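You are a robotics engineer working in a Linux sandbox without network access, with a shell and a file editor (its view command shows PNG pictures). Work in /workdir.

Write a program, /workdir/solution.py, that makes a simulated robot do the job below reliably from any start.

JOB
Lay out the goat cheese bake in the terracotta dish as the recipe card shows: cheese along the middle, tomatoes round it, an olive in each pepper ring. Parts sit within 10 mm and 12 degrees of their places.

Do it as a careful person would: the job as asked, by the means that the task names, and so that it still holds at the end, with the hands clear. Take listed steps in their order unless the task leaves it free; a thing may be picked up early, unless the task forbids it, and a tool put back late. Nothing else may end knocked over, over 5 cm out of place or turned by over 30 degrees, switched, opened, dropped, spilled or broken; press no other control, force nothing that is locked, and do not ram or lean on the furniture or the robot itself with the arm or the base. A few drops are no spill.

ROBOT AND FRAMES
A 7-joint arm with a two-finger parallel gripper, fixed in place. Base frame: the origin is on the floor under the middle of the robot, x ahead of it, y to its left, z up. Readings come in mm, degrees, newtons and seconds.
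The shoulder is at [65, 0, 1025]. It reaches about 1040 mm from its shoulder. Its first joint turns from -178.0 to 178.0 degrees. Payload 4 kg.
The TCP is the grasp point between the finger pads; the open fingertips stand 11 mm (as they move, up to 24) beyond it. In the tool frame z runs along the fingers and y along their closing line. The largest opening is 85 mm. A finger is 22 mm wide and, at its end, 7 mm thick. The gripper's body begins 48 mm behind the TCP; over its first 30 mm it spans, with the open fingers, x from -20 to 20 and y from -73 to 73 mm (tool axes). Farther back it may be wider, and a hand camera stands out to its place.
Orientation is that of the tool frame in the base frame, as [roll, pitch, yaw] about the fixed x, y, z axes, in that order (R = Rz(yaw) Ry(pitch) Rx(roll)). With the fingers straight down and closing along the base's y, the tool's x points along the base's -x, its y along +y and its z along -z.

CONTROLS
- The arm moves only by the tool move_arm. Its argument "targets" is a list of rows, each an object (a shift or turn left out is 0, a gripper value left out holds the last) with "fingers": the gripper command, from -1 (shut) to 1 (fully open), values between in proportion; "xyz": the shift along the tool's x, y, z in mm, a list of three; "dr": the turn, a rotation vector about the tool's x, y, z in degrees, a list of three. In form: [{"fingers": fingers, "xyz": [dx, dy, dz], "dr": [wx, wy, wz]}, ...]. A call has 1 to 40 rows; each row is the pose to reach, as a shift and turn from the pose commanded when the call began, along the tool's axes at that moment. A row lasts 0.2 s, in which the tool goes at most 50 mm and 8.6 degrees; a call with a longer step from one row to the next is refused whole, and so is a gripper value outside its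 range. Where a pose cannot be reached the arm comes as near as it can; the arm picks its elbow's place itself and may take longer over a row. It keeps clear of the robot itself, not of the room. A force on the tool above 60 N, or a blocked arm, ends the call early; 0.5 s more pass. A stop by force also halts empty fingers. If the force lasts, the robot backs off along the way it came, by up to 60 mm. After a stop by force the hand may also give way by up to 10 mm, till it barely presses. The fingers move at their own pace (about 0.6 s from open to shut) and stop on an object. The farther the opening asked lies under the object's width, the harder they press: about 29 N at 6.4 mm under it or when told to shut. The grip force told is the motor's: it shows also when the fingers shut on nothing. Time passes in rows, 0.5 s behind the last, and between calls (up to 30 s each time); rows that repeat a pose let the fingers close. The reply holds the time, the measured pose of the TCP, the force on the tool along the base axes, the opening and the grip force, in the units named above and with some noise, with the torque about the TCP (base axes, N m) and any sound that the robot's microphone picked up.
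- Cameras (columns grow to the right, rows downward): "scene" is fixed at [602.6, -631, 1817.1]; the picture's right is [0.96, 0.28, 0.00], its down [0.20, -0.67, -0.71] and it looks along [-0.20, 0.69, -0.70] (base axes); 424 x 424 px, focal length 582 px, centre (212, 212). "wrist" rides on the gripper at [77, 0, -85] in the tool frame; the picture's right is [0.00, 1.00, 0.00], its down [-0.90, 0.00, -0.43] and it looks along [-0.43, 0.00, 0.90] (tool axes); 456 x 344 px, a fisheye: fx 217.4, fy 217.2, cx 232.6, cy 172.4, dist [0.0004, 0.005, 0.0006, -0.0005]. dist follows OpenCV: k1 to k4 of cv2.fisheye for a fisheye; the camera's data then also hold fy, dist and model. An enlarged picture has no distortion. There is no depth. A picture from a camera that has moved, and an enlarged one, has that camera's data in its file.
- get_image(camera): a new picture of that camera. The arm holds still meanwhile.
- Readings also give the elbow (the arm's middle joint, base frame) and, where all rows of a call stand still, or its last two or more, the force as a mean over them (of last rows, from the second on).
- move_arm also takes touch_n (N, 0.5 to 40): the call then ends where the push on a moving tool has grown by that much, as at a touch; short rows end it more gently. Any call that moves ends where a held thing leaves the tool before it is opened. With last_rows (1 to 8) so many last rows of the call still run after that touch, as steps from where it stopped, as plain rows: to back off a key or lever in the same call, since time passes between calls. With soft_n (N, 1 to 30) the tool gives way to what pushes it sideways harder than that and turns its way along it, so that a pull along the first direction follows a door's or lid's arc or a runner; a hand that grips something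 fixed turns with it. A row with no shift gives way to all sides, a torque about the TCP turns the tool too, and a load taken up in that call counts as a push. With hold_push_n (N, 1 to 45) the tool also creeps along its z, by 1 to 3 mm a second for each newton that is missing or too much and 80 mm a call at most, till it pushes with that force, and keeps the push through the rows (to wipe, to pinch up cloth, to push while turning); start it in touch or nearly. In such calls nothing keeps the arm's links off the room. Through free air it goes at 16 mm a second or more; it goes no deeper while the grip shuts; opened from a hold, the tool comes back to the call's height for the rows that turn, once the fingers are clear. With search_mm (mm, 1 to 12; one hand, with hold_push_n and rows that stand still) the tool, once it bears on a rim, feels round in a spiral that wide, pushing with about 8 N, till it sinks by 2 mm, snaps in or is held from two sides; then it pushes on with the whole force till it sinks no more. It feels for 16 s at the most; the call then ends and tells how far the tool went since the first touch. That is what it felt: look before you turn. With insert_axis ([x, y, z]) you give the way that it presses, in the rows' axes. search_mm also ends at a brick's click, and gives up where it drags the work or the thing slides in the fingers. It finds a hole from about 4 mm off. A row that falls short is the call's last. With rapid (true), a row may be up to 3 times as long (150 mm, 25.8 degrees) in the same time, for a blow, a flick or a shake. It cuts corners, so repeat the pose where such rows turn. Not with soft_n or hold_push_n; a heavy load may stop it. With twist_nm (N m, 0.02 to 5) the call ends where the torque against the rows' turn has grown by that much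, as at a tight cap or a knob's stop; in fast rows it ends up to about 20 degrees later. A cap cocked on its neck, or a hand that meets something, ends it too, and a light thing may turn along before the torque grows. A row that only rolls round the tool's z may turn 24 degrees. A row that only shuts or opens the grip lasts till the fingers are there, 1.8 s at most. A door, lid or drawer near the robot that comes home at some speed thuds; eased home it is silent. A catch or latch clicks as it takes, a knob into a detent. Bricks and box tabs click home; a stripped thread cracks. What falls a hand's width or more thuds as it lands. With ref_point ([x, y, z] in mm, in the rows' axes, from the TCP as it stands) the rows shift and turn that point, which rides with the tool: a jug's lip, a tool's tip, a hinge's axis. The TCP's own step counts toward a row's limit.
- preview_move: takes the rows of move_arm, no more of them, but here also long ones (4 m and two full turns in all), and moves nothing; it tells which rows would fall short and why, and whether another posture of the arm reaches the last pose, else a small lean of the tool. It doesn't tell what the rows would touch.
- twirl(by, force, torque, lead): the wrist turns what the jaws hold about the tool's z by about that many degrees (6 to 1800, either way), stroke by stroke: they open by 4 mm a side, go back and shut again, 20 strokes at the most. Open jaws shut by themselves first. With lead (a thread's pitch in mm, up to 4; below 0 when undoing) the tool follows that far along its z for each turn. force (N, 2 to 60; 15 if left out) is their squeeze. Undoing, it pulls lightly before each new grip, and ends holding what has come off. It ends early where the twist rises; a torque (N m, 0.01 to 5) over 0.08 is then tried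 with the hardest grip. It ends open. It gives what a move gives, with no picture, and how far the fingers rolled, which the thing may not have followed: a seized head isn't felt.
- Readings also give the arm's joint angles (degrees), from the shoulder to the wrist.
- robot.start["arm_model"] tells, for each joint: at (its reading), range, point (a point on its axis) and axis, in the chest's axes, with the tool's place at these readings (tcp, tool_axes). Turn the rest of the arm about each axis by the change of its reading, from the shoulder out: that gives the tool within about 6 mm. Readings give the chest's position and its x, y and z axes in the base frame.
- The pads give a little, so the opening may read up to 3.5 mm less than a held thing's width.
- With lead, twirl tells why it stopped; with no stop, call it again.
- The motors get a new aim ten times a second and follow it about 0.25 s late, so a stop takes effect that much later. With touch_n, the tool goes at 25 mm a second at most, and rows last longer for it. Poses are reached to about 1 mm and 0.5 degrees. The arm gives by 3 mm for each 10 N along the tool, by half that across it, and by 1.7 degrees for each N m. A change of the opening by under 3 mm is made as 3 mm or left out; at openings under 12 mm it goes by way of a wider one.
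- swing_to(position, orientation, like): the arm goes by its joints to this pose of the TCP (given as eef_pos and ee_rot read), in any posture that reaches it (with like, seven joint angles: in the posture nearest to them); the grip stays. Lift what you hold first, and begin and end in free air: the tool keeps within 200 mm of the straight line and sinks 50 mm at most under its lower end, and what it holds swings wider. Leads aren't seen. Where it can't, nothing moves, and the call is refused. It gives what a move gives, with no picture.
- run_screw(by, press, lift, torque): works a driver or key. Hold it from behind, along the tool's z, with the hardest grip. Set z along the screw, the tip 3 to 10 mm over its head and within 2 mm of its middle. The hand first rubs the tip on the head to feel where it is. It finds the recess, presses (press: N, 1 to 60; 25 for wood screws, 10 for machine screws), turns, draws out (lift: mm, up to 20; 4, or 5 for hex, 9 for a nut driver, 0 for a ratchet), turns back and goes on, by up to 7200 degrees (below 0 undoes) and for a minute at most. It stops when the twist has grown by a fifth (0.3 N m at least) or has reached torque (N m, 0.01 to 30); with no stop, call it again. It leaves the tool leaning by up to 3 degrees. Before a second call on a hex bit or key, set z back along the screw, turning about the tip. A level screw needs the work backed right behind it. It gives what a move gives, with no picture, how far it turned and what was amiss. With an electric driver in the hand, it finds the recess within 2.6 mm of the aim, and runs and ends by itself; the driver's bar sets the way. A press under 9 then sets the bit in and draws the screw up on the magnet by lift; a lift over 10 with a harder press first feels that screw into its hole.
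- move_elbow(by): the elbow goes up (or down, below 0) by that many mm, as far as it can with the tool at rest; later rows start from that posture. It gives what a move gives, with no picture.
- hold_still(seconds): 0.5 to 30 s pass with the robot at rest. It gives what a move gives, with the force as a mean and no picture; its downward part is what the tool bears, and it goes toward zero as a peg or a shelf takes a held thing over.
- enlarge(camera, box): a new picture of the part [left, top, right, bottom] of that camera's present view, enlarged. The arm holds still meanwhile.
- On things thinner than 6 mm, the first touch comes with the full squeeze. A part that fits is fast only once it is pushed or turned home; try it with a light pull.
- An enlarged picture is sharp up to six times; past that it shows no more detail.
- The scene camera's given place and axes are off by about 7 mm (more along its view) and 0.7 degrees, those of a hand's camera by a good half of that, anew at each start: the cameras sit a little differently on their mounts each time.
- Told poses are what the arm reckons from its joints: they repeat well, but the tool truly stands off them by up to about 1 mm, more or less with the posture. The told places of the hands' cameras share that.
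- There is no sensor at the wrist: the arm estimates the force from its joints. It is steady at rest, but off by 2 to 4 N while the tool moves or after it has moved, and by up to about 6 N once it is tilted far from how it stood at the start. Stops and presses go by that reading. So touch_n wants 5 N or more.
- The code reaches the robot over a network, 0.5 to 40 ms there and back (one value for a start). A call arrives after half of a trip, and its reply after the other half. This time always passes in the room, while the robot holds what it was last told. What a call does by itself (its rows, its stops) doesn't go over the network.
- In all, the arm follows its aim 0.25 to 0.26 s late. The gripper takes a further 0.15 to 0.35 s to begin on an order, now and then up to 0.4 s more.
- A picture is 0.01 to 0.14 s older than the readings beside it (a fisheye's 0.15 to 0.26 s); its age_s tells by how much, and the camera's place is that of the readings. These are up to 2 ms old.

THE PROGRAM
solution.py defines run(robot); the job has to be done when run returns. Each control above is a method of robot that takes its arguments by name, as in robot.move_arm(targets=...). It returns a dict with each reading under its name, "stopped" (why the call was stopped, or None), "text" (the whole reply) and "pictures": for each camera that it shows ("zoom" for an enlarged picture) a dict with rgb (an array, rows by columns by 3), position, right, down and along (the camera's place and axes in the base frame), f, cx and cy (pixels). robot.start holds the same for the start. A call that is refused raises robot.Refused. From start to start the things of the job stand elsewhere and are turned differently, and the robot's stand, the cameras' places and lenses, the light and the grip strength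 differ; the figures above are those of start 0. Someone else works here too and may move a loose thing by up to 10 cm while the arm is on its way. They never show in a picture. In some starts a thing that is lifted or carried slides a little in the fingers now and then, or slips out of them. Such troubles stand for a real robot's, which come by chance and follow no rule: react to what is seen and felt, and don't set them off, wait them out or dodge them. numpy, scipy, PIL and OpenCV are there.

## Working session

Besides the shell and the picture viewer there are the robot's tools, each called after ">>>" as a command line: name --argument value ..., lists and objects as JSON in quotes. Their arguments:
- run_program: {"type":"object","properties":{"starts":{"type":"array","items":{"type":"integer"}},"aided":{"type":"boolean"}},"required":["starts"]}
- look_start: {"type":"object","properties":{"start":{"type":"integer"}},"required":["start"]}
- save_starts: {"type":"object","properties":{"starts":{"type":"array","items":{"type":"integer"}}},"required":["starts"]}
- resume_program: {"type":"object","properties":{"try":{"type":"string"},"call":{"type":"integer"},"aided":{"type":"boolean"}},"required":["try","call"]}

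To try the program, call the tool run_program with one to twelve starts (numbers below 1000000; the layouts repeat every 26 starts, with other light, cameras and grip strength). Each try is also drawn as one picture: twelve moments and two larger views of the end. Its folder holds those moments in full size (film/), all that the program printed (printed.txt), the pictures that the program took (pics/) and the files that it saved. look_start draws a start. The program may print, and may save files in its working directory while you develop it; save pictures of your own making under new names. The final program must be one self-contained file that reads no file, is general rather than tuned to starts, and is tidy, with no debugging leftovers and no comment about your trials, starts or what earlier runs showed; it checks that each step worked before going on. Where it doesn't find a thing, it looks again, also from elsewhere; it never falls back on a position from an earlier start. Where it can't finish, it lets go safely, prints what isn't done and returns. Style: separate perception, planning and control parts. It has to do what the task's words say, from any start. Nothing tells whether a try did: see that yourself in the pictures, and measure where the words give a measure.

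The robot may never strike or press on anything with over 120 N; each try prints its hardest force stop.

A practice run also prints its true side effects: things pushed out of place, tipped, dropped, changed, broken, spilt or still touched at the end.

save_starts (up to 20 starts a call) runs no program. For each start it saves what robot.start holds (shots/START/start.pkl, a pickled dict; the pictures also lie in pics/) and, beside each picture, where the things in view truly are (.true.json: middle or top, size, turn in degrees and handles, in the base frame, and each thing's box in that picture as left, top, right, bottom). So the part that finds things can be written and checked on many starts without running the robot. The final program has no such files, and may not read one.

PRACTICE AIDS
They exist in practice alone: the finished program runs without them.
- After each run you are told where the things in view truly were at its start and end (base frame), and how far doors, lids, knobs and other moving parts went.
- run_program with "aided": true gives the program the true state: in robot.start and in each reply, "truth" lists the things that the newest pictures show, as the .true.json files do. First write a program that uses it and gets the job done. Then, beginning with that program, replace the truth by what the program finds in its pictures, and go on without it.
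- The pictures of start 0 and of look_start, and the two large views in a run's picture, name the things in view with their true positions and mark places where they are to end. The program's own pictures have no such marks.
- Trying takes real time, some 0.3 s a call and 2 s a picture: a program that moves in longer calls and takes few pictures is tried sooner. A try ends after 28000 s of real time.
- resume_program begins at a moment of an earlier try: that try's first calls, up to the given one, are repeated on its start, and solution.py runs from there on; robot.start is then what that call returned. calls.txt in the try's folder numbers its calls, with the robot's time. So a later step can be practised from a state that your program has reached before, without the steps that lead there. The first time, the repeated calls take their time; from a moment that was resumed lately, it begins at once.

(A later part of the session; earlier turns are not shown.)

>>> run_program --starts '[44,8,45,47,48,50,51,52,53,54,55,56]' --aided true

```text
start 44: the program ran to its end; ended at 776 s after 512 calls; force stops 0; side effects: none; picture: runs/047_start44/film.png
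truly, at the start (base frame, mm): terracotta dish middle [355.0, 357.0, 762.0], turned -44.0 degrees; plum tomato middle [19.0, 515.0, 760.0], turned 46.0 degrees; plum tomato middle [80.0, 449.0, 760.0], turned 52.0 degrees; plum tomato middle [81.0, 573.0, 760.0], turned 49.0 degrees; plum tomato middle [142.0, 506.0, 760.0], turned 36.0 degrees; plum tomato middle [144.0, 630.0, 760.0], turned 38.0 degrees; plum tomato middle [205.0, 564.0, 760.0], turned 52.0 degrees; goat cheese round middle [276.0, 197.0, 750.0], turned 134.0 degrees; pepper ring middle [741.0, 93.0, 754.0], turned -153.0 degrees; black olive middle [579.0, 339.0, 748.0], turned -24.0 degrees; goat cheese round middle [701.0, -8.0, 750.0], turned 57.0 degrees; pepper ring middle [653.0, -107.0, 745.0], turned 160.0 degrees; black olive middle [621.0, 129.0, 760.0], turned 21.0 degrees; goat cheese round middle [570.0, 264.0, 762.0], turned -45.0 degrees; pepper ring middle [519.0, -78.0, 745.0], turned 179.0 degrees; black olive middle [656.0, 284.0, 748.0], turned -69.0 degrees
truly, at the end (base frame, mm): terracotta dish middle [355.0, 357.0, 762.0], turned -44.0 degrees; plum tomato middle [336.0, 445.0, 768.0], turned -29.0 degrees; plum tomato middle [398.0, 402.0, 768.0], turned -44.0 degrees; plum tomato middle [372.0, 268.0, 768.0], turned -30.0 degrees; plum tomato middle [267.0, 372.0, 768.0], turned -64.0 degrees; plum tomato middle [443.0, 342.0, 768.0], turned -62.0 degrees; plum tomato middle [310.0, 311.0, 767.0], turned -47.0 degrees; goat cheese round middle [311.0, 397.0, 761.0], turned 149.0 degrees; pepper ring middle [355.0, 356.0, 776.0], turned -112.0 degrees; black olive middle [357.0, 356.0, 780.0], turned 136.0 degrees; goat cheese round middle [355.0, 356.0, 761.0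], turned 99.0 degrees; pepper ring middle [397.0, 315.0, 776.0], turned -150.0 degrees; black olive middle [314.0, 401.0, 780.0], turned 132.0 degrees; goat cheese round middle [398.0, 315.0, 761.0], turned -90.0 degrees; pepper ring middle [312.0, 400.0, 776.0], turned -134.0 degrees; black olive middle [398.0, 313.0, 780.0], turned 137.0 degrees
Trying again: stopped on the way: stopped in row 5: the held thing left the tool; the commanded pose is now the measured one.
Trying again: stopped on the way: stopped in row 7: the held thing left the tool; the commanded pose is now the measured one.
Trying again: no tomato lies where one was seen.
Trying again: stopped on the way: stopped in row 14: the held thing left the tool; the commanded pose is now the measured one.
The bake is laid out.

start 8: the program ran to its end; ended at 753 s after 489 calls; force stops 0; side effects: none; picture: runs/047_start8/film.png
truly, at the start (base frame, mm): terracotta dish middle [360.0, 432.0, 762.0], turned -56.0 degrees; plum tomato middle [-19.0, 614.0, 760.0], turned 40.0 degrees; plum tomato middle [35.0, 543.0, 760.0], turned 47.0 degrees; plum tomato middle [48.0, 666.0, 760.0], turned 44.0 degrees; plum tomato middle [103.0, 594.0, 760.0], turned 31.0 degrees; plum tomato middle [116.0, 717.0, 760.0], turned 33.0 degrees; plum tomato middle [170.0, 646.0, 760.0], turned 46.0 degrees; goat cheese round middle [178.0, 280.0, 750.0], turned -154.0 degrees; pepper ring middle [314.0, 178.0, 745.0], turned -59.0 degrees; black olive middle [591.0, 318.0, 748.0], turned 25.0 degrees; goat cheese round middle [500.0, -62.0, 750.0], turned 121.0 degrees; pepper ring middle [491.0, 182.0, 757.0], turned 90.0 degrees; black olive middle [552.0, 39.0, 760.0], turned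 61.0 degrees; goat cheese round middle [646.0, 278.0, 750.0], turned 104.0 degrees; pepper ring middle [392.0, 47.0, 745.0], turned 126.0 degrees; black olive middle [508.0, 109.0, 760.0], turned -69.0 degrees
truly, at the end (base frame, mm): terracotta dish middle [359.0, 432.0, 762.0], turned -56.0 degrees; plum tomato middle [357.0, 342.0, 768.0], turned -40.0 degrees; plum tomato middle [442.0, 400.0, 768.0], turned -73.0 degrees; plum tomato middle [275.0, 463.0, 768.0], turned -74.0 degrees; plum tomato middle [358.0, 520.0, 768.0], turned -40.0 degrees; plum tomato middle [409.0, 467.0, 768.0], turned -54.0 degrees; plum tomato middle [305.0, 397.0, 767.0], turned -57.0 degrees; goat cheese round middle [358.0, 432.0, 761.0], turned -134.0 degrees; pepper ring middle [359.0, 433.0, 776.0], turned -25.0 degrees; black olive middle [392.0, 383.0, 780.0], turned 126.0 degrees; goat cheese round middle [392.0, 383.0, 761.0], turned -159.0 degrees; pepper ring middle [393.0, 383.0, 776.0], turned 125.0 degrees; black olive middle [323.0, 482.0, 780.0], turned 124.0 degrees; goat cheese round middle [325.0, 480.0, 761.0], turned 139.0 degrees; pepper ring middle [325.0, 483.0, 776.0], turned 171.0 degrees; black olive middle [359.0, 431.0, 780.0], turned 124.0 degrees
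Trying again: the fingers did not get hold of the tomato.
Trying again: no tomato lies where one was seen.
Trying again: the tomato slipped out.
The bake is laid out.

start 45: the program ran to its end; ended at 672 s after 443 calls; force stops 0; side effects: none; picture: runs/047_start45/film.png
truly, at the start (base frame, mm): terracotta dish middle [362.0, 333.0, 762.0], turned 21.0 degrees; plum tomato middle [81.0, 548.0, 760.0], turned 68.0 degrees; plum tomato middle [162.0, 509.0, 760.0], turned 74.0 degrees; plum tomato middle [117.0, 624.0, 760.0], turned 71.0 degrees; plum tomato middle [199.0, 586.0, 760.0], turned 58.0 degrees; plum tomato middle [154.0, 701.0, 760.0], turned 60.0 degrees; plum tomato middle [235.0, 663.0, 760.0], turned 74.0 degrees; goat cheese round middle [678.0, 106.0, 762.0], turned -123.0 degrees; pepper ring middle [788.0, 213.0, 745.0], turned -111.0 degrees; black olive middle [431.0, 117.0, 748.0], turned -63.0 degrees; goat cheese round middle [670.0, -88.0, 757.0], turned -100.0 degrees; pepper ring middle [609.0, 285.0, 745.0], turned -54.0 degrees; black olive middle [528.0, -26.0, 748.0], turned -67.0 degrees; goat cheese round middle [834.0, 48.0, 750.0], turned -88.0 degrees; pepper ring middle [588.0, 188.0, 755.0], turned -166.0 degrees; black olive middle [735.0, 262.0, 748.0], turned 27.0 degrees
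truly, at the end (base frame, mm): terracotta dish middle [362.0, 333.0, 762.0], turned 21.0 degrees; plum tomato middle [313.0, 259.0, 768.0], turned 3.0 degrees; plum tomato middle [341.0, 392.0, 768.0], turned 20.0 degrees; plum tomato middle [277.0, 354.0, 768.0], turned 37.0 degrees; plum tomato middle [387.0, 273.0, 768.0], turned 21.0 degrees; plum tomato middle [451.0, 313.0, 768.0], turned 36.0 degrees; plum tomato middle [414.0, 407.0, 768.0], turned 4.0 degrees; goat cheese round middle [416.0, 352.0, 761.0], turned -88.0 degrees; pepper ring middle [307.0, 312.0, 776.0], turned -45.0 degrees; black olive middle [307.0, 311.0, 780.0], turned 21.0 degrees; goat cheese round middle [361.0, 333.0, 761.0], turned -18.0 degrees; pepper ring middle [363.0, 333.0, 776.0], turned -33.0 degrees; black olive middle [418.0, 351.0, 780.0], turned 17.0 degrees; goat cheese round middle [307.0, 310.0, 761.0], turned 8.0 degrees; pepper ring middle [419.0, 354.0, 776.0], turned -47.0 degrees; black olive middle [364.0, 333.0, 780.0], turned 23.0 degrees
The bake is laid out.

start 47: the program ran to its end; ended at 674 s after 458 calls; force stops 0; side effects: none; picture: runs/047_start47/film.png
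truly, at the start (base frame, mm): terracotta dish middle [271.0, 444.0, 762.0], turned 47.0 degrees; plum tomato middle [14.0, 635.0, 760.0], turned 52.0 degrees; plum tomato middle [82.0, 577.0, 760.0], turned 59.0 degrees; plum tomato middle [69.0, 700.0, 760.0], turned 56.0 degrees; plum tomato middle [138.0, 641.0, 760.0], turned 43.0 degrees; plum tomato middle [125.0, 764.0, 760.0], turned 45.0 degrees; plum tomato middle [193.0, 706.0, 760.0], turned 58.0 degrees; goat cheese round middle [261.0, 189.0, 750.0], turned -101.0 degrees; pepper ring middle [529.0, 267.0, 757.0], turned 33.0 degrees; black olive middle [509.0, 119.0, 760.0], turned -16.0 degrees; goat cheese round middle [348.0, 136.0, 762.0], turned 58.0 degrees; pepper ring middle [651.0, 16.0, 745.0], turned 108.0 degrees; black olive middle [571.0, 239.0, 760.0], turned 138.0 degrees; goat cheese round middle [411.0, 183.0, 762.0], turned 71.0 degrees; pepper ring middle [560.0, 366.0, 745.0], turned 123.0 degrees; black olive middle [522.0, 49.0, 760.0], turned -13.0 degrees
truly, at the end (base frame, mm): terracotta dish middle [271.0, 444.0, 762.0], turned 47.0 degrees; plum tomato middle [285.0, 531.0, 768.0], turned 29.0 degrees; plum tomato middle [259.0, 355.0, 768.0], turned 29.0 degrees; plum tomato middle [227.0, 485.0, 768.0], turned 45.0 degrees; plum tomato middle [181.0, 426.0, 768.0], turned 63.0 degrees; plum tomato middle [359.0, 463.0, 768.0], turned 63.0 degrees; plum tomato middle [317.0, 402.0, 768.0], turned 47.0 degrees; goat cheese round middle [232.0, 399.0, 761.0], turned -84.0 degrees; pepper ring middle [313.0, 487.0, 776.0], turned 123.0 degrees; black olive middle [232.0, 400.0, 780.0], turned 45.0 degrees; goat cheese round middle [273.0, 444.0, 761.0], turned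 90.0 degrees; pepper ring middle [232.0, 400.0, 776.0], turned -176.0 degrees; black olive middle [274.0, 442.0, 780.0], turned -132.0 degrees; goat cheese round middle [314.0, 485.0, 761.0], turned 103.0 degrees; pepper ring middle [272.0, 443.0, 776.0], turned 155.0 degrees; black olive middle [313.0, 487.0, 780.0], turned 48.0 degrees
Trying again: the fingers did not get hold of the cheese round.
The bake is laid out.

start 48: the program ran to its end; ended at 758 s after 466 calls; force stops 0; side effects: none; picture: runs/047_start48/film.png
truly, at the start (base frame, mm): terracotta dish middle [342.0, 258.0, 762.0], turned 133.0 degrees; plum tomato middle [107.0, 548.0, 760.0], turned 43.0 degrees; plum tomato middle [165.0, 479.0, 760.0], turned 50.0 degrees; plum tomato middle [172.0, 603.0, 760.0], turned 47.0 degrees; plum tomato middle [230.0, 534.0, 760.0], turned 34.0 degrees; plum tomato middle [237.0, 658.0, 760.0], turned 35.0 degrees; plum tomato middle [295.0, 589.0, 760.0], turned 49.0 degrees; goat cheese round middle [587.0, 125.0, 762.0], turned 114.0 degrees; pepper ring middle [622.0, -146.0, 745.0], turned -134.0 degrees; black olive middle [532.0, -26.0, 760.0], turned -74.0 degrees; goat cheese round middle [713.0, -71.0, 750.0], turned 27.0 degrees; pepper ring middle [667.0, 302.0, 745.0], turned -62.0 degrees; black olive middle [529.0, -109.0, 748.0], turned -4.0 degrees; goat cheese round middle [603.0, 6.0, 762.0], turned 95.0 degrees; pepper ring middle [537.0, 321.0, 745.0], turned -133.0 degrees; black olive middle [750.0, 106.0, 760.0], turned 15.0 degrees
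truly, at the end (base frame, mm): terracotta dish middle [342.0, 258.0, 762.0], turned 133.0 degrees; plum tomato middle [252.0, 278.0, 768.0], turned -64.0 degrees; plum tomato middle [355.0, 172.0, 768.0], turned -31.0 degrees; plum tomato middle [328.0, 348.0, 768.0], turned -31.0 degrees; plum tomato middle [430.0, 239.0, 768.0], turned -64.0 degrees; plum tomato middle [388.0, 303.0, 768.0], turned -47.0 degrees; plum tomato middle [296.0, 215.0, 768.0], turned -48.0 degrees; goat cheese round middle [342.0, 258.0, 761.0], turned -173.0 degrees; pepper ring middle [384.0, 215.0, 776.0], turned -45.0 degrees; black olive middle [301.0, 303.0, 780.0], turned 134.0 degrees; goat cheese round middle [304.0, 303.0, 761.0], turned 129.0 degrees; pepper ring middle [301.0, 302.0, 776.0], turned 73.0 degrees; black olive middle [384.0, 217.0, 780.0], turned -53.0 degrees; goat cheese round middle [384.0, 215.0, 761.0], turned 95.0 degrees; pepper ring middle [342.0, 258.0, 776.0], turned -121.0 degrees; black olive middle [343.0, 261.0, 780.0], turned -47.0 degrees
The bake is laid out.

start 50: the program ran to its end; ended at 2607 s after 1414 calls; force stops 0; side effects: none; picture: runs/047_start50/film.png
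truly, at the start (base frame, mm): terracotta dish middle [442.0, 421.0, 762.0], turned 59.0 degrees; plum tomato middle [135.0, 621.0, 760.0], turned 40.0 degrees; plum tomato middle [189.0, 549.0, 760.0], turned 46.0 degrees; plum tomato middle [203.0, 672.0, 760.0], turned 44.0 degrees; plum tomato middle [257.0, 600.0, 760.0], turned 30.0 degrees; plum tomato middle [271.0, 723.0, 760.0], turned 32.0 degrees; plum tomato middle [325.0, 651.0, 760.0], turned 46.0 degrees; goat cheese round middle [683.0, 28.0, 762.0], turned 2.0 degrees; pepper ring middle [748.0, 141.0, 757.0], turned 77.0 degrees; black olive middle [759.0, -17.0, 748.0], turned -62.0 degrees; goat cheese round middle [832.0, 225.0, 750.0], turned -46.0 degrees; pepper ring middle [556.0, 23.0, 745.0], turned -127.0 degrees; black olive middle [648.0, 158.0, 760.0], turned -153.0 degrees; goat cheese round middle [660.0, 263.0, 762.0], turned -12.0 degrees; pepper ring middle [517.0, 101.0, 754.0], turned -25.0 degrees; black olive middle [723.0, -57.0, 748.0], turned -38.0 degrees
truly, at the end (base frame, mm): terracotta dish middle [441.0, 421.0, 762.0], turned 59.0 degrees; plum tomato middle [360.0, 383.0, 768.0], turned 75.0 degrees; plum tomato middle [417.0, 299.0, 768.0], turned 9.0 degrees; plum tomato middle [525.0, 458.0, 768.0], turned 76.0 degrees; plum tomato middle [389.0, 453.0, 768.0], turned 60.0 degrees; plum tomato middle [435.0, 511.0, 768.0], turned 43.0 degrees; plum tomato middle [454.0, 349.0, 768.0], turned 66.0 degrees; goat cheese round middle [443.0, 422.0, 761.0], turned 47.0 degrees; pepper ring middle [442.0, 420.0, 776.0], turned 106.0 degrees; black olive middle [442.0, 421.0, 780.0], turned 60.0 degrees; goat cheese round middle [414.0, 368.0, 761.0], turned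 -32.0 degrees; pepper ring middle [413.0, 371.0, 776.0], turned -111.0 degrees; black olive middle [416.0, 371.0, 780.0], turned -120.0 degrees; goat cheese round middle [467.0, 472.0, 761.0], turned 2.0 degrees; pepper ring middle [472.0, 474.0, 776.0], turned -23.0 degrees; black olive middle [472.0, 474.0, 780.0], turned 60.0 degrees
Trying again: stopped on the way: stopped in row 15: the held thing left the tool; the commanded pose is now the measured one.
Trying again: the tomato at (-74, -51) in the dish is not there.
Trying again: the fingers did not get hold of the tomato.
Trying again: the fingers did not get hold of the tomato.
Trying again: the fingers did not get hold of the tomato.
Trying again: the tomato at (-74, -51) in the dish is not there.
Trying again: the fingers did not get hold of the tomato.
Trying again: the tomato at (-74, -51) in the dish is not there.
Trying again: the tomato could not be made out.
Trying again: the tomato at (-74, -51) in the dish is not there.
Trying again: the tomato could not be made out.
Trying again: the tomato could not be made out.
Trying again: the tomato could not be made out.
Trying again: the fingers did not get hold of the tomato.
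Trying again: the fingers did not get hold of the tomato.
Trying again: the tomato at (-74, -51) in the dish is not there.
Trying again: the tomato could not be made out.
Trying again: the tomato could not be made out.
Trying again: the tomato could not be made out.
Trying again: the tomato could not be made out.
Trying again: the fingers did not get hold of the tomato.
Trying again: the tomato could not be made out.
Trying again: the fingers did not get hold of the tomato.
Trying again: the tomato at (0, -61) in the dish is not there.
Trying again: no room or reach to move the tomato.
Trying again: the fingers did not get hold of the tomato.
Trying again: the tomato could not be made out.
Trying again: the fingers did not get hold of the tomato.
Trying again: the tomato at (0, -61) in the dish is not there.
Trying again: the fingers did not get hold of the tomato.
Trying again: the fingers did not get hold of the tomato.
Trying again: the tomato could not be made out.
Trying again: the fingers did not get hold of the tomato.
Trying again: the tomato at (0, -61) in the dish is not there.
Trying again: the tomato could not be made out.
Trying again: the fingers did not get hold of the tomato.
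Trying again: the tomato could not be made out.
Trying again: the fingers did not get hold of the tomato.
Not done: tomato at (-74, -51) in the dish; tomato at (0, -61) in the dish

start 51: the program ran to its end; ended at 660 s after 452 calls; force stops 0; side effects: none; picture: runs/047_start51/film.png
truly, at the start (base frame, mm): terracotta dish middle [358.0, 360.0, 762.0], turned -128.0 degrees; plum tomato middle [79.0, 522.0, 760.0], turned 55.0 degrees; plum tomato middle [150.0, 467.0, 760.0], turned 62.0 degrees; plum tomato middle [131.0, 590.0, 760.0], turned 59.0 degrees; plum tomato middle [202.0, 535.0, 760.0], turned 46.0 degrees; plum tomato middle [183.0, 657.0, 760.0], turned 48.0 degrees; plum tomato middle [254.0, 602.0, 760.0], turned 61.0 degrees; goat cheese round middle [441.0, -5.0, 750.0], turned -11.0 degrees; pepper ring middle [532.0, -51.0, 755.0], turned -80.0 degrees; black olive middle [655.0, -106.0, 748.0], turned -52.0 degrees; goat cheese round middle [373.0, 57.0, 750.0], turned 173.0 degrees; pepper ring middle [547.0, 96.0, 757.0], turned -37.0 degrees; black olive middle [793.0, 143.0, 748.0], turned 42.0 degrees; goat cheese round middle [785.0, 5.0, 750.0], turned 103.0 degrees; pepper ring middle [651.0, 209.0, 757.0], turned 92.0 degrees; black olive middle [522.0, 175.0, 748.0], turned 63.0 degrees
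truly, at the end (base frame, mm): terracotta dish middle [358.0, 360.0, 762.0], turned -128.0 degrees; plum tomato middle [363.0, 449.0, 768.0], turned 36.0 degrees; plum tomato middle [310.0, 397.0, 768.0], turned 53.0 degrees; plum tomato middle [354.0, 270.0, 768.0], turned 34.0 degrees; plum tomato middle [410.0, 321.0, 768.0], turned 52.0 degrees; plum tomato middle [270.0, 333.0, 768.0], turned 69.0 degrees; plum tomato middle [445.0, 387.0, 768.0], turned 66.0 degrees; goat cheese round middle [398.0, 404.0, 761.0], turned 28.0 degrees; pepper ring middle [358.0, 359.0, 776.0], turned 75.0 degrees; black olive middle [359.0, 357.0, 780.0], turned 53.0 degrees; goat cheese round middle [360.0, 360.0, 761.0], turned -150.0 degrees; pepper ring middle [397.0, 407.0, 776.0], turned -58.0 degrees; black olive middle [324.0, 311.0, 780.0], turned 52.0 degrees; goat cheese round middle [323.0, 311.0, 761.0], turned 156.0 degrees; pepper ring middle [323.0, 313.0, 776.0], turned 113.0 degrees; black olive middle [398.0, 403.0, 780.0], turned -129.0 degrees
The bake is laid out.

start 52: the program ran to its end; ended at 1245 s after 703 calls; force stops 0; side effects: bake tomato broken; bake tomato broken; bake tomato broken; picture: runs/047_start52/film.png
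truly, at the start (base frame, mm): terracotta dish middle [320.0, 467.0, 762.0], turned -2.0 degrees; plum tomato middle [-31.0, 642.0, 760.0], turned 48.0 degrees; plum tomato middle [33.0, 578.0, 760.0], turned 54.0 degrees; plum tomato middle [29.0, 702.0, 760.0], turned 51.0 degrees; plum tomato middle [93.0, 638.0, 760.0], turned 38.0 degrees; plum tomato middle [90.0, 762.0, 760.0], turned 40.0 degrees; plum tomato middle [153.0, 698.0, 760.0], turned 54.0 degrees; goat cheese round middle [662.0, 279.0, 750.0], turned 77.0 degrees; pepper ring middle [656.0, 55.0, 745.0], turned 20.0 degrees; black olive middle [571.0, 33.0, 748.0], turned -62.0 degrees; goat cheese round middle [233.0, 198.0, 750.0], turned 47.0 degrees; pepper ring middle [300.0, 151.0, 745.0], turned -64.0 degrees; black olive middle [403.0, 34.0, 748.0], turned 169.0 degrees; goat cheese round middle [450.0, 93.0, 762.0], turned -122.0 degrees; pepper ring middle [400.0, 161.0, 757.0], turned -20.0 degrees; black olive middle [539.0, 345.0, 749.0], turned -11.0 degrees
truly, at the end (base frame, mm): terracotta dish middle [320.0, 468.0, 762.0], turned -2.0 degrees; plum tomato middle [243.0, 421.0, 768.0], turned -20.0 degrees; plum tomato middle [247.0, 522.0, 768.0], turned 13.0 degrees; plum tomato middle [395.0, 516.0, 768.0], turned -20.0 degrees; plum tomato middle [316.0, 409.0, 767.0], turned -172.0 degrees; plum tomato middle [322.0, 532.0, 768.0], turned -3.0 degrees; plum tomato middle [391.0, 414.0, 768.0], turned 13.0 degrees; goat cheese round middle [260.0, 470.0, 761.0], turned 120.0 degrees; pepper ring middle [261.0, 471.0, 776.0], turned 91.0 degrees; black olive middle [379.0, 466.0, 779.0], turned 0.0 degrees; goat cheese round middle [320.0, 467.0, 761.0], turned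 44.0 degrees; pepper ring middle [320.0, 468.0, 776.0], turned -52.0 degrees; black olive middle [260.0, 471.0, 780.0], turned 180.0 degrees; goat cheese round middle [380.0, 465.0, 761.0], turned -95.0 degrees; pepper ring middle [381.0, 465.0, 776.0], turned 39.0 degrees; black olive middle [320.0, 468.0, 780.0], turned -11.0 degrees
Trying again: the fingers did not get hold of the tomato.
Trying again: the tomato could not be made out.
Trying again: the tomato could not be made out.
Trying again: the fingers did not get hold of the tomato.
Trying again: the tomato could not be made out.
Trying again: no tomato lies where one was seen.
Trying again: the tomato could not be made out.
Trying again: the tomato at (0, -61) in the dish is not there.
The bake is laid out.

start 53: the program ran to its end; ended at 664 s after 463 calls; force stops 0; side effects: none; picture: runs/047_start53/film.png
truly, at the start (base frame, mm): terracotta dish middle [259.0, 515.0, 762.0], turned 48.0 degrees; plum tomato middle [-42.0, 643.0, 760.0], turned 66.0 degrees; plum tomato middle [37.0, 601.0, 760.0], turned 72.0 degrees; plum tomato middle [-3.0, 718.0, 760.0], turned 69.0 degrees; plum tomato middle [77.0, 677.0, 760.0], turned 56.0 degrees; plum tomato middle [36.0, 794.0, 760.0], turned 58.0 degrees; plum tomato middle [116.0, 752.0, 760.0], turned 72.0 degrees; goat cheese round middle [318.0, 223.0, 750.0], turned 55.0 degrees; pepper ring middle [600.0, 19.0, 745.0], turned 2.0 degrees; black olive middle [641.0, 298.0, 760.0], turned -77.0 degrees; goat cheese round middle [417.0, 89.0, 750.0], turned 107.0 degrees; pepper ring middle [356.0, 374.0, 745.0], turned 71.0 degrees; black olive middle [734.0, 219.0, 748.0], turned 60.0 degrees; goat cheese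 round middle [434.0, 263.0, 762.0], turned 88.0 degrees; pepper ring middle [745.0, 423.0, 745.0], turned -41.0 degrees; black olive middle [506.0, 310.0, 760.0], turned 11.0 degrees
truly, at the end (base frame, mm): terracotta dish middle [259.0, 515.0, 762.0], turned 48.0 degrees; plum tomato middle [212.0, 557.0, 768.0], turned 48.0 degrees; plum tomato middle [247.0, 422.0, 768.0], turned 29.0 degrees; plum tomato middle [347.0, 534.0, 768.0], turned 64.0 degrees; plum tomato middle [304.0, 472.0, 768.0], turned 47.0 degrees; plum tomato middle [269.0, 604.0, 768.0], turned 32.0 degrees; plum tomato middle [169.0, 496.0, 768.0], turned 65.0 degrees; goat cheese round middle [259.0, 515.0, 761.0], turned 88.0 degrees; pepper ring middle [299.0, 560.0, 776.0], turned 65.0 degrees; black olive middle [259.0, 513.0, 780.0], turned -132.0 degrees; goat cheese round middle [219.0, 469.0, 761.0], turned 170.0 degrees; pepper ring middle [258.0, 514.0, 776.0], turned 81.0 degrees; black olive middle [298.0, 560.0, 780.0], turned 48.0 degrees; goat cheese round middle [300.0, 558.0, 761.0], turned 121.0 degrees; pepper ring middle [218.0, 471.0, 776.0], turned 5.0 degrees; black olive middle [218.0, 470.0, 780.0], turned 47.0 degrees
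Trying again: the pepper ring has moved.
The bake is laid out.

start 54: the program ran to its end; ended at 884 s after 541 calls; force stops 0; side effects: none; picture: runs/047_start54/film.png
truly, at the start (base frame, mm): terracotta dish middle [352.0, 500.0, 762.0], turned 136.0 degrees; plum tomato middle [-30.0, 700.0, 760.0], turned 32.0 degrees; plum tomato middle [14.0, 622.0, 760.0], turned 39.0 degrees; plum tomato middle [45.0, 742.0, 760.0], turned 36.0 degrees; plum tomato middle [88.0, 663.0, 760.0], turned 22.0 degrees; plum tomato middle [119.0, 783.0, 760.0], turned 24.0 degrees; plum tomato middle [163.0, 704.0, 760.0], turned 38.0 degrees; goat cheese round middle [550.0, 302.0, 762.0], turned -5.0 degrees; pepper ring middle [299.0, 322.0, 745.0], turned 28.0 degrees; black olive middle [308.0, 204.0, 748.0], turned -129.0 degrees; goat cheese round middle [578.0, 182.0, 762.0], turned 32.0 degrees; pepper ring middle [701.0, 110.0, 745.0], turned 99.0 degrees; black olive middle [432.0, 320.0, 748.0], turned 47.0 degrees; goat cheese round middle [482.0, 226.0, 762.0], turned -148.0 degrees; pepper ring middle [767.0, 301.0, 745.0], turned 133.0 degrees; black olive middle [418.0, 104.0, 748.0], turned -94.0 degrees
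truly, at the end (base frame, mm): terracotta dish middle [352.0, 500.0, 762.0], turned 136.0 degrees; plum tomato middle [395.0, 547.0, 768.0], turned -44.0 degrees; plum tomato middle [334.0, 590.0, 768.0], turned -28.0 degrees; plum tomato middle [309.0, 458.0, 768.0], turned -45.0 degrees; plum tomato middle [439.0, 487.0, 768.0], turned -61.0 degrees; plum tomato middle [262.0, 516.0, 768.0], turned -62.0 degrees; plum tomato middle [370.0, 414.0, 768.0], turned -29.0 degrees; goat cheese round middle [306.0, 541.0, 761.0], turned 26.0 degrees; pepper ring middle [394.0, 459.0, 776.0], turned 16.0 degrees; black olive middle [308.0, 545.0, 780.0], turned -43.0 degrees; goat cheese round middle [351.0, 502.0, 761.0], turned 108.0 degrees; pepper ring middle [308.0, 545.0, 776.0], turned -169.0 degrees; black olive middle [396.0, 459.0, 780.0], turned -46.0 degrees; goat cheese round middle [394.0, 461.0, 761.0], turned -86.0 degrees; pepper ring middle [351.0, 502.0, 776.0], turned 166.0 degrees; black olive middle [352.0, 503.0, 780.0], turned -44.0 degrees
The bake is laid out.

start 55: the program ran to its end; ended at 682 s after 421 calls; force stops 0; side effects: none; picture: runs/047_start55/film.png
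truly, at the start (base frame, mm): terracotta dish middle [370.0, 382.0, 762.0], turned -44.0 degrees; plum tomato middle [68.0, 653.0, 760.0], turned 34.0 degrees; plum tomato middle [114.0, 575.0, 760.0], turned 40.0 degrees; plum tomato middle [141.0, 696.0, 760.0], turned 37.0 degrees; plum tomato middle [187.0, 619.0, 760.0], turned 24.0 degrees; plum tomato middle [214.0, 739.0, 760.0], turned 26.0 degrees; plum tomato middle [260.0, 662.0, 760.0], turned 40.0 degrees; goat cheese round middle [300.0, 170.0, 750.0], turned 109.0 degrees; pepper ring middle [584.0, 292.0, 752.0], turned 131.0 degrees; black olive middle [646.0, 261.0, 748.0], turned 37.0 degrees; goat cheese round middle [615.0, -45.0, 757.0], turned -70.0 degrees; pepper ring middle [554.0, 184.0, 757.0], turned 96.0 degrees; black olive middle [431.0, 86.0, 760.0], turned 136.0 degrees; goat cheese round middle [776.0, 148.0, 750.0], turned 149.0 degrees; pepper ring middle [713.0, 226.0, 745.0], turned -80.0 degrees; black olive middle [745.0, 53.0, 748.0], turned -55.0 degrees
truly, at the end (base frame, mm): terracotta dish middle [370.0, 382.0, 762.0], turned -44.0 degrees; plum tomato middle [281.0, 397.0, 768.0], turned -61.0 degrees; plum tomato middle [352.0, 469.0, 768.0], turned -28.0 degrees; plum tomato middle [460.0, 368.0, 768.0], turned -61.0 degrees; plum tomato middle [388.0, 292.0, 768.0], turned -30.0 degrees; plum tomato middle [328.0, 338.0, 768.0], turned -44.0 degrees; plum tomato middle [414.0, 426.0, 768.0], turned -44.0 degrees; goat cheese round middle [371.0, 382.0, 761.0], turned 170.0 degrees; pepper ring middle [370.0, 381.0, 776.0], turned 70.0 degrees; black olive middle [414.0, 340.0, 780.0], turned -43.0 degrees; goat cheese round middle [406.0, 338.0, 761.0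], turned -38.0 degrees; pepper ring middle [413.0, 340.0, 776.0], turned 127.0 degrees; black olive middle [330.0, 424.0, 780.0], turned -45.0 degrees; goat cheese round middle [328.0, 424.0, 761.0], turned -165.0 degrees; pepper ring middle [327.0, 424.0, 776.0], turned -34.0 degrees; black olive middle [372.0, 380.0, 780.0], turned 136.0 degrees
The bake is laid out.

start 56: the program ran to its end; ended at 711 s after 468 calls; force stops 0; side effects: none; picture: runs/047_start56/film.png
truly, at the start (base frame, mm): terracotta dish middle [375.0, 366.0, 762.0], turned -41.0 degrees; plum tomato middle [70.0, 563.0, 760.0], turned 59.0 degrees; plum tomato middle [145.0, 513.0, 760.0], turned 66.0 degrees; plum tomato middle [117.0, 634.0, 760.0], turned 63.0 degrees; plum tomato middle [192.0, 584.0, 760.0], turned 50.0 degrees; plum tomato middle [164.0, 704.0, 760.0], turned 52.0 degrees; plum tomato middle [239.0, 655.0, 760.0], turned 65.0 degrees; goat cheese round middle [581.0, -60.0, 762.0], turned -108.0 degrees; pepper ring middle [584.0, 82.0, 757.0], turned -71.0 degrees; black olive middle [676.0, -5.0, 748.0], turned 71.0 degrees; goat cheese round middle [386.0, 34.0, 750.0], turned -89.0 degrees; pepper ring middle [671.0, 168.0, 757.0], turned -164.0 degrees; black olive middle [742.0, 180.0, 748.0], turned -42.0 degrees; goat cheese round middle [744.0, 75.0, 758.0], turned 171.0 degrees; pepper ring middle [474.0, 53.0, 757.0], turned 66.0 degrees; black olive middle [531.0, 122.0, 760.0], turned 179.0 degrees
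truly, at the end (base frame, mm): terracotta dish middle [375.0, 367.0, 762.0], turned -40.0 degrees; plum tomato middle [285.0, 375.0, 768.0], turned -58.0 degrees; plum tomato middle [464.0, 356.0, 768.0], turned -58.0 degrees; plum tomato middle [352.0, 452.0, 768.0], turned -25.0 degrees; plum tomato middle [415.0, 416.0, 768.0], turned -40.0 degrees; plum tomato middle [335.0, 321.0, 768.0], turned -41.0 degrees; plum tomato middle [398.0, 281.0, 768.0], turned -24.0 degrees; goat cheese round middle [376.0, 366.0, 761.0], turned 5.0 degrees; pepper ring middle [420.0, 326.0, 776.0], turned -36.0 degrees; black olive middle [423.0, 328.0, 780.0], turned 139.0 degrees; goat cheese round middle [329.0, 402.0, 761.0], turned -55.0 degrees; pepper ring middle [329.0, 404.0, 776.0], turned -130.0 degrees; black olive middle [377.0, 366.0, 780.0], turned -41.0 degrees; goat cheese round middle [419.0, 328.0, 761.0], turned 158.0 degrees; pepper ring middle [375.0, 365.0, 776.0], turned 160.0 degrees; black olive middle [332.0, 402.0, 780.0], turned -42.0 degrees
Trying again: the fingers did not get hold of the cheese round.
The bake is laid out.
```

```bash
cd /workdir; grep 'END worst' runs/047_*/trace.txt | cut -c1-150; grep -n 'FILL\|TROUBLE\|RESULT' runs/047_start52/trace.txt | cut -c1-130 | head -60; cat dev/tr.py
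```

```text
runs/047_start44/trace.txt: 776.4 END worst 3.5 180.0 : c2/0 c1/180r180 c0/0 t1/2 t1/2 t1/0 t1/4 t1/2 t3/3r158 p1/0 p1/0 p1/0 o3/4 o2/0 o2/1
runs/047_start45/trace.txt: 671.9 END worst 4.4 4.0 : c2/0 c1/0 c3/0 t2/0 t1/0 t2/1 t2/2 t2/2 t4/0 p1/0 p1/0 p1/0 o1/0 o2/2 o4/4
runs/047_start47/trace.txt: 673.7 END worst 3.6 2.0 : c2/0 c2/0 c4/0 t3/0 t2/2 t1/2 t1/2 t0/0 t1/0 p2/0 p1/0 p1/0 o2/2 o4/1 o1/1
runs/047_start48/trace.txt: 758.2 END worst 3.7 6.0 : c3/0 c0/0 c1/0 t1/0 t0/0 t4/0 t2/0 t3/0 t2/1 p0/0 p0/0 p1/0 o1/1 o3/0 o3/6
runs/047_start50/trace.txt:2607.1 END worst 56.5 23.5 : c4/0 c2/0 c5/0 t1/1 t1/0 t1/1 t19/24 t2/0 t56/7 p3/0 p1/0 p2/0 o6/1 o1/1 o2/1
runs/047_start51/trace.txt: 659.7 END worst 5.3 2.5 : c3/0 c2/0 c4/0 t2/0 t1/0 t1/1 t1/2 t1/2 t4/0 p2/0 p1/0 p2/0 o3/0 o3/1 o5/1
runs/047_start52/trace.txt:1245.2 END worst 3.0 10.0 : c0/0 c1/0 c1/0 t1/2 t1/2 t3/1 t2/2 t1/2 t3/10 p1/0 p0/0 p1/0 o1/2 o0/9 o1/2r125
runs/047_start53/trace.txt: 664.0 END worst 3.9 2.5 : c1/0 c0/0 c2/0 t3/0 t2/0 t2/0 t4/3 t2/1 t2/1 p1/0 p1/0 p1/0 o1/1 o2/0 o1/0
runs/047_start54/trace.txt: 884.0 END worst 3.4 2.0 : c3/0 c2/0 c3/0 t2/0 t2/0 t3/0 t2/2 t2/2 t2/1 p3/0 p2/0 p1/0 o3/1 o3/0 o1/2r104
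runs/047_start55/trace.txt: 681.8 END worst 7.5 2.5 : c1/0 c1/0 c8/0 t1/1 t2/0 t2/0 t0/0 t2/3 t0/0 p0/0 p1/0 p0/0 o3/1 o3/0 o1/1
runs/047_start56/trace.txt: 711.2 END worst 4.6 2.0 : c4/0 c1/0 c2/0 t2/2 t3/2 t2/0 t1/2 t1/0 t1/1 p2/0 p2/0 p3/0 o5/2 o2/1 o2/1
runs/047_start8/trace.txt: 752.8 END worst 3.6 2.0 : c2/0 c1/0 c1/0 t3/0 t1/0 t1/2 t2/2 t1/0 t4/1r166 p1/0 p1/0 p1/0 o2/0 o1/0 o1/2
29:  39.1 ==== FILL cheese round at (-60, 0) in the dish after call 23
71:  88.0 RESULT cheese round at (-60, 0) in the dish [0.2 0. ]
72:  88.0 ==== FILL cheese round at (0, 0) in the dish after call 48
115: 123.5 RESULT cheese round at (0, 0) in the dish [0.7 0. ]
116: 123.5 ==== FILL cheese round at (60, 0) in the dish after call 73
187: 199.1 RESULT cheese round at (60, 0) in the dish [0.4 0. ]
188: 199.1 ==== FILL tomato at (-74, 51) in the dish after call 113
233: 237.5 RESULT tomato at (-74, 51) in the dish [2.3 0.2]
234: 237.5 ==== FILL tomato at (74, 51) in the dish after call 138
257: 260.9 TROUBLE the fingers did not get hold of the tomato
273: 267.2 ==== FILL tomato at (74, 51) in the dish after call 158
281: 274.2 TROUBLE the tomato could not be made out
308: 309.7 ==== FILL tomato at (74, 51) in the dish after call 176
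355: 352.3 RESULT tomato at (74, 51) in the dish [1.6 2. ]
356: 352.3 ==== FILL tomato at (0, 61) in the dish after call 202
403: 391.7 RESULT tomato at (0, 61) in the dish [4.  0.9]
404: 391.7 ==== FILL tomato at (-74, -51) in the dish after call 227
452: 433.9 RESULT tomato at (-74, -51) in the dish [2.3 0.7]
453: 433.9 ==== FILL tomato at (74, -51) in the dish after call 252
502: 472.3 RESULT tomato at (74, -51) in the dish [2.3 0.7]
503: 472.3 ==== FILL tomato at (0, -61) in the dish after call 277
511: 479.5 TROUBLE the tomato could not be made out
530: 484.9 ==== FILL tomato at (0, -61) in the dish after call 287
585: 543.1 TROUBLE the fingers did not get hold of the tomato
618: 582.8 ==== FILL tomato at (0, -61) in the dish after call 331
659: 628.7 TROUBLE the tomato could not be made out
678: 634.6 ==== FILL tomato at (0, -61) in the dish after call 356
712: 674.9 TROUBLE no tomato lies where one was seen
743: 710.2 ==== FILL tomato at (0, -61) in the dish after call 384
784: 753.5 TROUBLE the tomato could not be made out
806: 759.1 ==== FILL tomato at (0, -61) in the dish after call 409
821: 770.4 TROUBLE the tomato at (0, -61) in the dish is not there
852: 804.6 ==== FILL tomato at (0, -61) in the dish after call 432
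935: 885.2 RESULT tomato at (0, -61) in the dish [5.9 5.9]
936: 885.2 ==== FILL pepper ring at (-60, 0) in the dish after call 472
990: 923.3 RESULT pepper ring at (-60, 0) in the dish [1.6 0. ]
991: 923.3 ==== FILL tomato at (0, -61) in the dish after call 498
1009: 934.0 RESULT tomato at (0, -61) in the dish [0.3 0.4]
1010: 934.0 ==== FILL pepper ring at (0, 0) in the dish after call 508
1064: 969.0 RESULT pepper ring at (0, 0) in the dish [1. 0.]
1065: 969.0 ==== FILL pepper ring at (60, 0) in the dish after call 533
1151:1039.6 RESULT pepper ring at (60, 0) in the dish [0.7 0. ]
1152:1039.6 ==== FILL olive at (-60, 0) in the dish after call 571
1206:1078.1 RESULT olive at (-60, 0) in the dish [5.9 3. ]
1207:1078.1 ==== FILL olive at (-60, 0) in the dish after call 597
1218:1083.4 RESULT olive at (-60, 0) in the dish [1.6 2.8]
1219:1083.4 ==== FILL olive at (0, 0) in the dish after call 602
1271:1125.2 RESULT olive at (0, 0) in the dish None
1272:1125.2 ==== FILL olive at (0, 0) in the dish after call 626
1326:1161.2 RESULT olive at (0, 0) in the dish [5.8 3. ]
1327:1161.2 ==== FILL olive at (0, 0) in the dish after call 651
1338:1166.5 RESULT olive at (0, 0) in the dish [1.2 3.3]
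1339:1166.5 ==== FILL olive at (60, 0) in the dish after call 656
1432:1239.0 RESULT olive at (60, 0) in the dish [5.7 3. ]
1433:1239.0 ==== FILL olive at (60, 0) in the dish after call 696
1444:1243.6 RESULT olive at (60, 0) in the dish [1.2 0.1]
import sys,re
d,a,b=sys.argv[1],float(sys.argv[2]),float(sys.argv[3])
for l in open(f'/workdir/runs/{d}/trace.txt'):
    t=float(l.split()[0])
    if a<=t<=b and not re.search(r'find_parts|recheck_part| pic ' if len(sys.argv)<5 else sys.argv[4],l):
        l=re.sub(r'F \[[^,]*, [^,]*, ([^\]]*)\]',r'Fz\1',l);l=re.sub(r' j7 \S+','',l);l=re.sub(r' +',' ',l).replace('move_arm','mv').replace('hold_still 0','hs').replace(', ',' ')
        print(l.rstrip()[:170])
```

```bash
cd /workdir; grep -n 'FILL\|TROUBLE\|RESULT' runs/047_start50/trace.txt | cut -c1-130 | head -50
```

```text
30:  40.4 ==== FILL cheese round at (-60, 0) in the dish after call 24
72:  87.9 RESULT cheese round at (-60, 0) in the dish [0.5 0. ]
73:  87.9 ==== FILL cheese round at (0, 0) in the dish after call 49
120: 127.0 RESULT cheese round at (0, 0) in the dish [1.2 0. ]
121: 127.0 ==== FILL cheese round at (60, 0) in the dish after call 77
168: 163.2 RESULT cheese round at (60, 0) in the dish [2.9 0. ]
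169: 163.2 ==== FILL tomato at (-74, 51) in the dish after call 104
214: 201.7 RESULT tomato at (-74, 51) in the dish [0.7 1.6]
215: 201.7 ==== FILL tomato at (74, 51) in the dish after call 129
261: 238.9 RESULT tomato at (74, 51) in the dish [1.1 1.4]
262: 238.9 ==== FILL tomato at (0, 61) in the dish after call 154
309: 273.8 RESULT tomato at (0, 61) in the dish [1.5 0.4]
310: 273.8 ==== FILL tomato at (-74, -51) in the dish after call 179
336: 301.4 TROUBLE stopped on the way: stopped in row 15: the held thing left the tool; the commanded pose is now the measured one
356: 304.9 ==== FILL tomato at (-74, -51) in the dish after call 201
371: 316.1 TROUBLE the tomato at (-74, -51) in the dish is not there
400: 350.1 ==== FILL tomato at (-74, -51) in the dish after call 224
422: 380.8 TROUBLE the fingers did not get hold of the tomato
440: 386.1 ==== FILL tomato at (-74, -51) in the dish after call 242
462: 420.9 TROUBLE the fingers did not get hold of the tomato
492: 454.6 ==== FILL tomato at (-74, -51) in the dish after call 268
514: 485.2 TROUBLE the fingers did not get hold of the tomato
535: 490.2 ==== FILL tomato at (-74, -51) in the dish after call 286
550: 501.2 TROUBLE the tomato at (-74, -51) in the dish is not there
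579: 534.0 ==== FILL tomato at (-74, -51) in the dish after call 309
601: 559.2 TROUBLE the fingers did not get hold of the tomato
619: 564.6 ==== FILL tomato at (-74, -51) in the dish after call 327
669: 601.1 RESULT tomato at (-74, -51) in the dish [3. 0.]
670: 601.1 ==== FILL tomato at (-74, -51) in the dish after call 353
685: 612.0 TROUBLE the tomato at (-74, -51) in the dish is not there
702: 617.8 ==== FILL tomato at (-74, -51) in the dish after call 368
710: 622.3 TROUBLE the tomato could not be made out
742: 656.4 ==== FILL tomato at (-74, -51) in the dish after call 386
761: 667.3 RESULT tomato at (-74, -51) in the dish [3.2 1.1]
762: 667.3 ==== FILL tomato at (74, -51) in the dish after call 396
814: 705.2 RESULT tomato at (74, -51) in the dish [1.2 0.2]
815: 705.2 ==== FILL tomato at (0, -61) in the dish after call 421
846: 724.4 TROUBLE the tomato at (-74, -51) in the dish is not there
864: 729.9 ==== FILL tomato at (-74, -51) in the dish after call 441
872: 735.8 TROUBLE the tomato could not be made out
903: 772.6 ==== FILL tomato at (-74, -51) in the dish after call 460
911: 779.7 TROUBLE the tomato could not be made out
929: 786.3 ==== FILL tomato at (-74, -51) in the dish after call 470
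937: 790.6 TROUBLE the tomato could not be made out
967: 826.2 ==== FILL tomato at (-74, -51) in the dish after call 488
989: 867.4 TROUBLE the fingers did not get hold of the tomato
1011: 872.8 ==== FILL tomato at (0, -61) in the dish after call 506
1065: 932.8 TROUBLE the fingers did not get hold of the tomato
1099: 967.6 ==== FILL tomato at (0, -61) in the dish after call 545
1130: 988.5 TROUBLE the tomato at (-74, -51) in the dish is not there
```

```bash
cd /workdir; python3 dev/tr.py 047_start52 199 275; echo; python3 dev/tr.py 047_start52 484 545
```

```text
 199.1 #112 mv 6 [375.6 361.4 947.8] Fz-0.8 op 85.2/85.0 g 0.1
 199.1 measure_part cheese [381. 465.7 761.3] yaw -0 tilt 0 sc 0.56 | err [1. 0.7 0.3] dyaw 0 truetilt 0
 199.1 RESULT cheese round at (60 0) in the dish [0.4 0. ]
 199.1 ==== FILL tomato at (-74 51) in the dish after call 113
 203.2 #114 mv 14 [36.3 504.3 918.3] Fz-1.5 op 85.2/85.0 g 0.1
 205.1 #117 mv 6 [137.8 509.9 919.0] Fz-0.5 op 85.2/85.0 g 0.1
 205.1 measure_part tomato [ 32.6 579.6 760.5] yaw 54 tilt 0 sc 0.78 | err [-0.4 1.6 0.5] dyaw 0 truetilt 0
 205.1 plan_transfer w 38.5 open 54.5 cost 4.4/19.9 pick tilt 10 tw -43 put tilt 10 tw -60 room 10.5 -0.3 nb 2
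 209.5 #119 mv 11 [21.6 586.1 831.1] Fz-0.5 op 54.4/54.5 g 0.0
 210.6 #120 mv 3 [22.8 586.8 831.4] Fz-0.2 op 54.4/54.5 g 0.1
 213.8 #122 mv 13 T [30.5 581.5 777.4] Fz-1.3 op 54.4/54.5 g 0.0
 216.6 #123 mv 3 [30.6 581.6 778.2] Fz-1.2 op 34.0/31.9 g 11.4 HELD [-1.5 0.9 18.6] yaw -0 tilt 0
 217.6 #124 hs [30.5 581.7 778.2] Fz-1.2 op 34.0/31.9 g 11.2 HELD [-2.1 0.2 18.5] yaw -0 tilt 0
 218.9 #125 mv 4 [30.3 582.2 785.9] Fz-2.1 op 34.0/31.9 g 11.0 HELD [-1.6 0.2 18.2] yaw -0 tilt 1
 220.5 #126 mv 5 [30.3 581.2 836.0] Fz-2.1 op 34.0/31.9 g 10.8 HELD [-1.7 0. 18.3] yaw -0 tilt 0
 223.4 #127 mv 12 [248.7 526.4 835.7] Fz-1.2 op 34.0/31.9 g 11.0 HELD [-1.5 0.1 18. ] yaw 0 tilt 0
 223.4 measure_dish [330.3 467.4] -6.4 | err [10.3 0.4] -4.4 sup 0.32
 227.0 #129 mv 15 T [246.9 526.9 785.4] Fz-0.4 op 34.0/31.9 g 11.1 HELD [-1.8 0.6 17.8] yaw 0 tilt 0
 228.8 #130 mv 3 [247.7 525.5 785.5] Fz-0.6 op 38.8/38.5 g 0.0
 229.8 #131 hs [247.7 525.5 785.5] Fz-0.7 op 38.8/38.5 g 0.0
 231.3 #132 mv 5 [245.9 534.0 825.0] Fz0.2 op 38.8/38.5 g 0.1
 232.5 #133 mv 3 [245.8 533.8 853.5] Fz-0.6 op 38.8/38.5 g 0.1
 235.6 #134 mv 13 [287.8 409.4 947.4] Fz-0.6 op 85.2/85.0 g 0.0
 235.6 measure_dish [320.4 468.8] -2.5 | err [0.4 0.8] -0.5 sup 0.87
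 237.5 #137 mv 6 [376.1 361.2 947.2] Fz-0.9 op 85.2/85.0 g 0.1
 237.5 measure_part tomato [247.8 524.4 767.8] yaw 14 tilt 0 sc 0.51 | err [ 0.8 2.4 -0.2] dyaw 1 truetilt 1
 237.5 RESULT tomato at (-74 51) in the dish [2.3 0.2]
 237.5 ==== FILL tomato at (74 51) in the dish after call 138
 241.9 #139 mv 14 [88.8 561.8 917.2] Fz-0.6 op 85.2/85.0 g 0.1
 243.8 #142 mv 6 [189.8 558.4 916.9] Fz0.3 op 85.2/85.0 g 0.1
 243.8 measure_part tomato [ 93.3 639.8 760.5] yaw 39 tilt 0 sc 0.75 | err [0.3 1.8 0.5] dyaw 1 truetilt 0
 243.8 plan_transfer w 38.5 open 54.5 cost 4.4/20.2 pick tilt 10 tw -52 put tilt 10 tw -77 room 10.6 -0.3 nb 3
 248.9 #144 mv 13 [85.3 649.3 831.5] Fz0.0 op 54.4/54.5 g 0.0
 250.0 #145 mv 3 [85.3 649.3 831.7] Fz-1.2 op 54.4/54.5 g 0.1
 253.4 #147 mv 14 T [91.9 642.3 777.5] Fz0.0 op 54.4/54.5 g 0.1
 255.9 #148 mv 3 [91.9 641.8 777.7] Fz0.7 op 32.0/31.9 g 0.2 stopped in row 3: the held thing left the tool; the commande
 256.9 #149 hs [91.9 641.9 777.9] Fz0.7 op 32.0/31.9 g 0.1
 258.3 #150 mv 3 [91.9 641.9 777.9] Fz0.9 op 36.7/36.5 g 0.1
 259.3 #151 hs [91.9 641.9 777.9] Fz0.7 op 36.7/36.5 g 0.0
 260.9 #152 mv 5 [87.3 647.9 817.1] Fz0.1 op 36.7/36.5 g 0.0
 260.9 TROUBLE the fingers did not get hold of the tomato
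 262.2 #153 mv 4 [87.1 648.1 852.9] Fz0.5 op 36.7/36.5 g 0.1
 265.4 #154 mv 13 [288.1 409.3 948.7] Fz-0.6 op 84.8/85.0 g 0.0
 265.4 measure_dish [320.4 468.6] -2.3 | err [0.4 0.6] -0.3 sup 0.88
 267.2 #157 mv 6 [375.4 360.9 946.9] Fz1.2 op 84.8/85.0 g 0.0
 267.2 ==== FILL tomato at (74 51) in the dish after call 158
 272.3 #159 mv 18 [158.4 598.2 916.0] Fz1.8 op 84.8/85.0 g 0.0
 274.2 #162 mv 6 [103.9 513.4 916.0] Fz1.0 op 84.8/85.0 g 0.0
 274.2 measure_part tomato [ 90.8 640.8 760.5] yaw -152 tilt 0 sc 0.41 | err [-2.2 2.8 0.5] dyaw 170 truetilt 4
 274.2 TROUBLE the tomato could not be made out

 484.9 #286 mv 6 [375.6 361.8 947.9] Fz0.0 op 85.2/85.0 g 0.0
 484.9 ==== FILL tomato at (0 -61) in the dish after call 287
 489.9 #288 mv 17 [57.0 624.9 1085.4] Fz0.6 op 85.2/85.0 g 0.0
 493.1 #290 mv 13 [266.3 394.2 1087.1] Fz-0.4 op 85.2/85.0 g 0.1
 495.5 #292 mv 9 [403.3 251.8 1086.0] Fz2.1 op 85.2/85.0 g 0.0
 497.9 #294 mv 9 [550.0 111.2 1085.6] Fz1.7 op 85.2/85.0 g 0.1
 515.7 #296 mv 16 [288.3 409.0 946.7] Fz0.1 op 85.2/85.0 g 0.0
 515.7 measure_dish [320.6 468.9] -2.5 | err [0.6 0.9] -0.5 sup 0.89
 517.5 #299 mv 6 [376.1 361.3 947.2] Fz0.3 op 85.2/85.0 g 0.1
 522.0 #301 mv 14 [90.6 565.7 917.0] Fz0.5 op 85.2/85.0 g 0.2
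 523.9 #304 mv 6 [191.5 561.6 917.1] Fz-1.2 op 85.2/85.0 g 0.1
 523.9 measure_part tomato [ 90. 640.2 760.5] yaw -154 tilt 0 sc 0.43 | err [-3. 2.2 0.5] dyaw 168 truetilt 4
 523.9 plan_transfer w 38.5 open 54.5 cost 0.5/3.8 pick tilt 0 tw 118 put tilt 0 tw -60 room 54.9 4.4 nb 0
 529.1 #306 mv 20 [93.6 637.2 831.4] Fz-0.1 op 54.4/54.5 g 0.0
 530.3 #307 mv 3 [89.9 640.1 828.4] Fz0.9 op 54.4/54.5 g 0.0
 531.9 #308 move_elbow 0 [89.6 640.1 828.4] Fz-0.6 op 54.4/54.5 g 0.1
 533.0 #309 mv 3 [89.9 640.0 828.3] Fz-0.9 op 54.4/54.5 g 0.0
 536.2 #311 mv 13 T [91.2 639.8 774.4] Fz-0.3 op 54.4/54.5 g 0.1
 537.8 #312 mv 3 [90.9 640.1 774.8] Fz0.5 op 32.8/31.9 g 1.0 HELD [-0.9 -0.6 14.8] yaw -169 tilt 7
 538.8 #313 hs [90.9 640.1 774.8] Fz0.5 op 32.8/31.9 g 0.9
 540.5 #314 mv 3 [90.9 640.1 774.8] Fz0.0 op 37.6/37.3 g 0.0
 541.6 #315 hs [90.9 640.1 774.8] Fz0.2 op 37.6/37.3 g 0.1
 543.1 #316 mv 5 [90.8 640.1 814.8] Fz-0.7 op 37.6/37.3 g 0.1
 543.1 TROUBLE the fingers did not get hold of the tomato
 544.5 #317 mv 4 [90.9 640.5 852.6] Fz0.2 op 37.6/37.3 g 0.0
```

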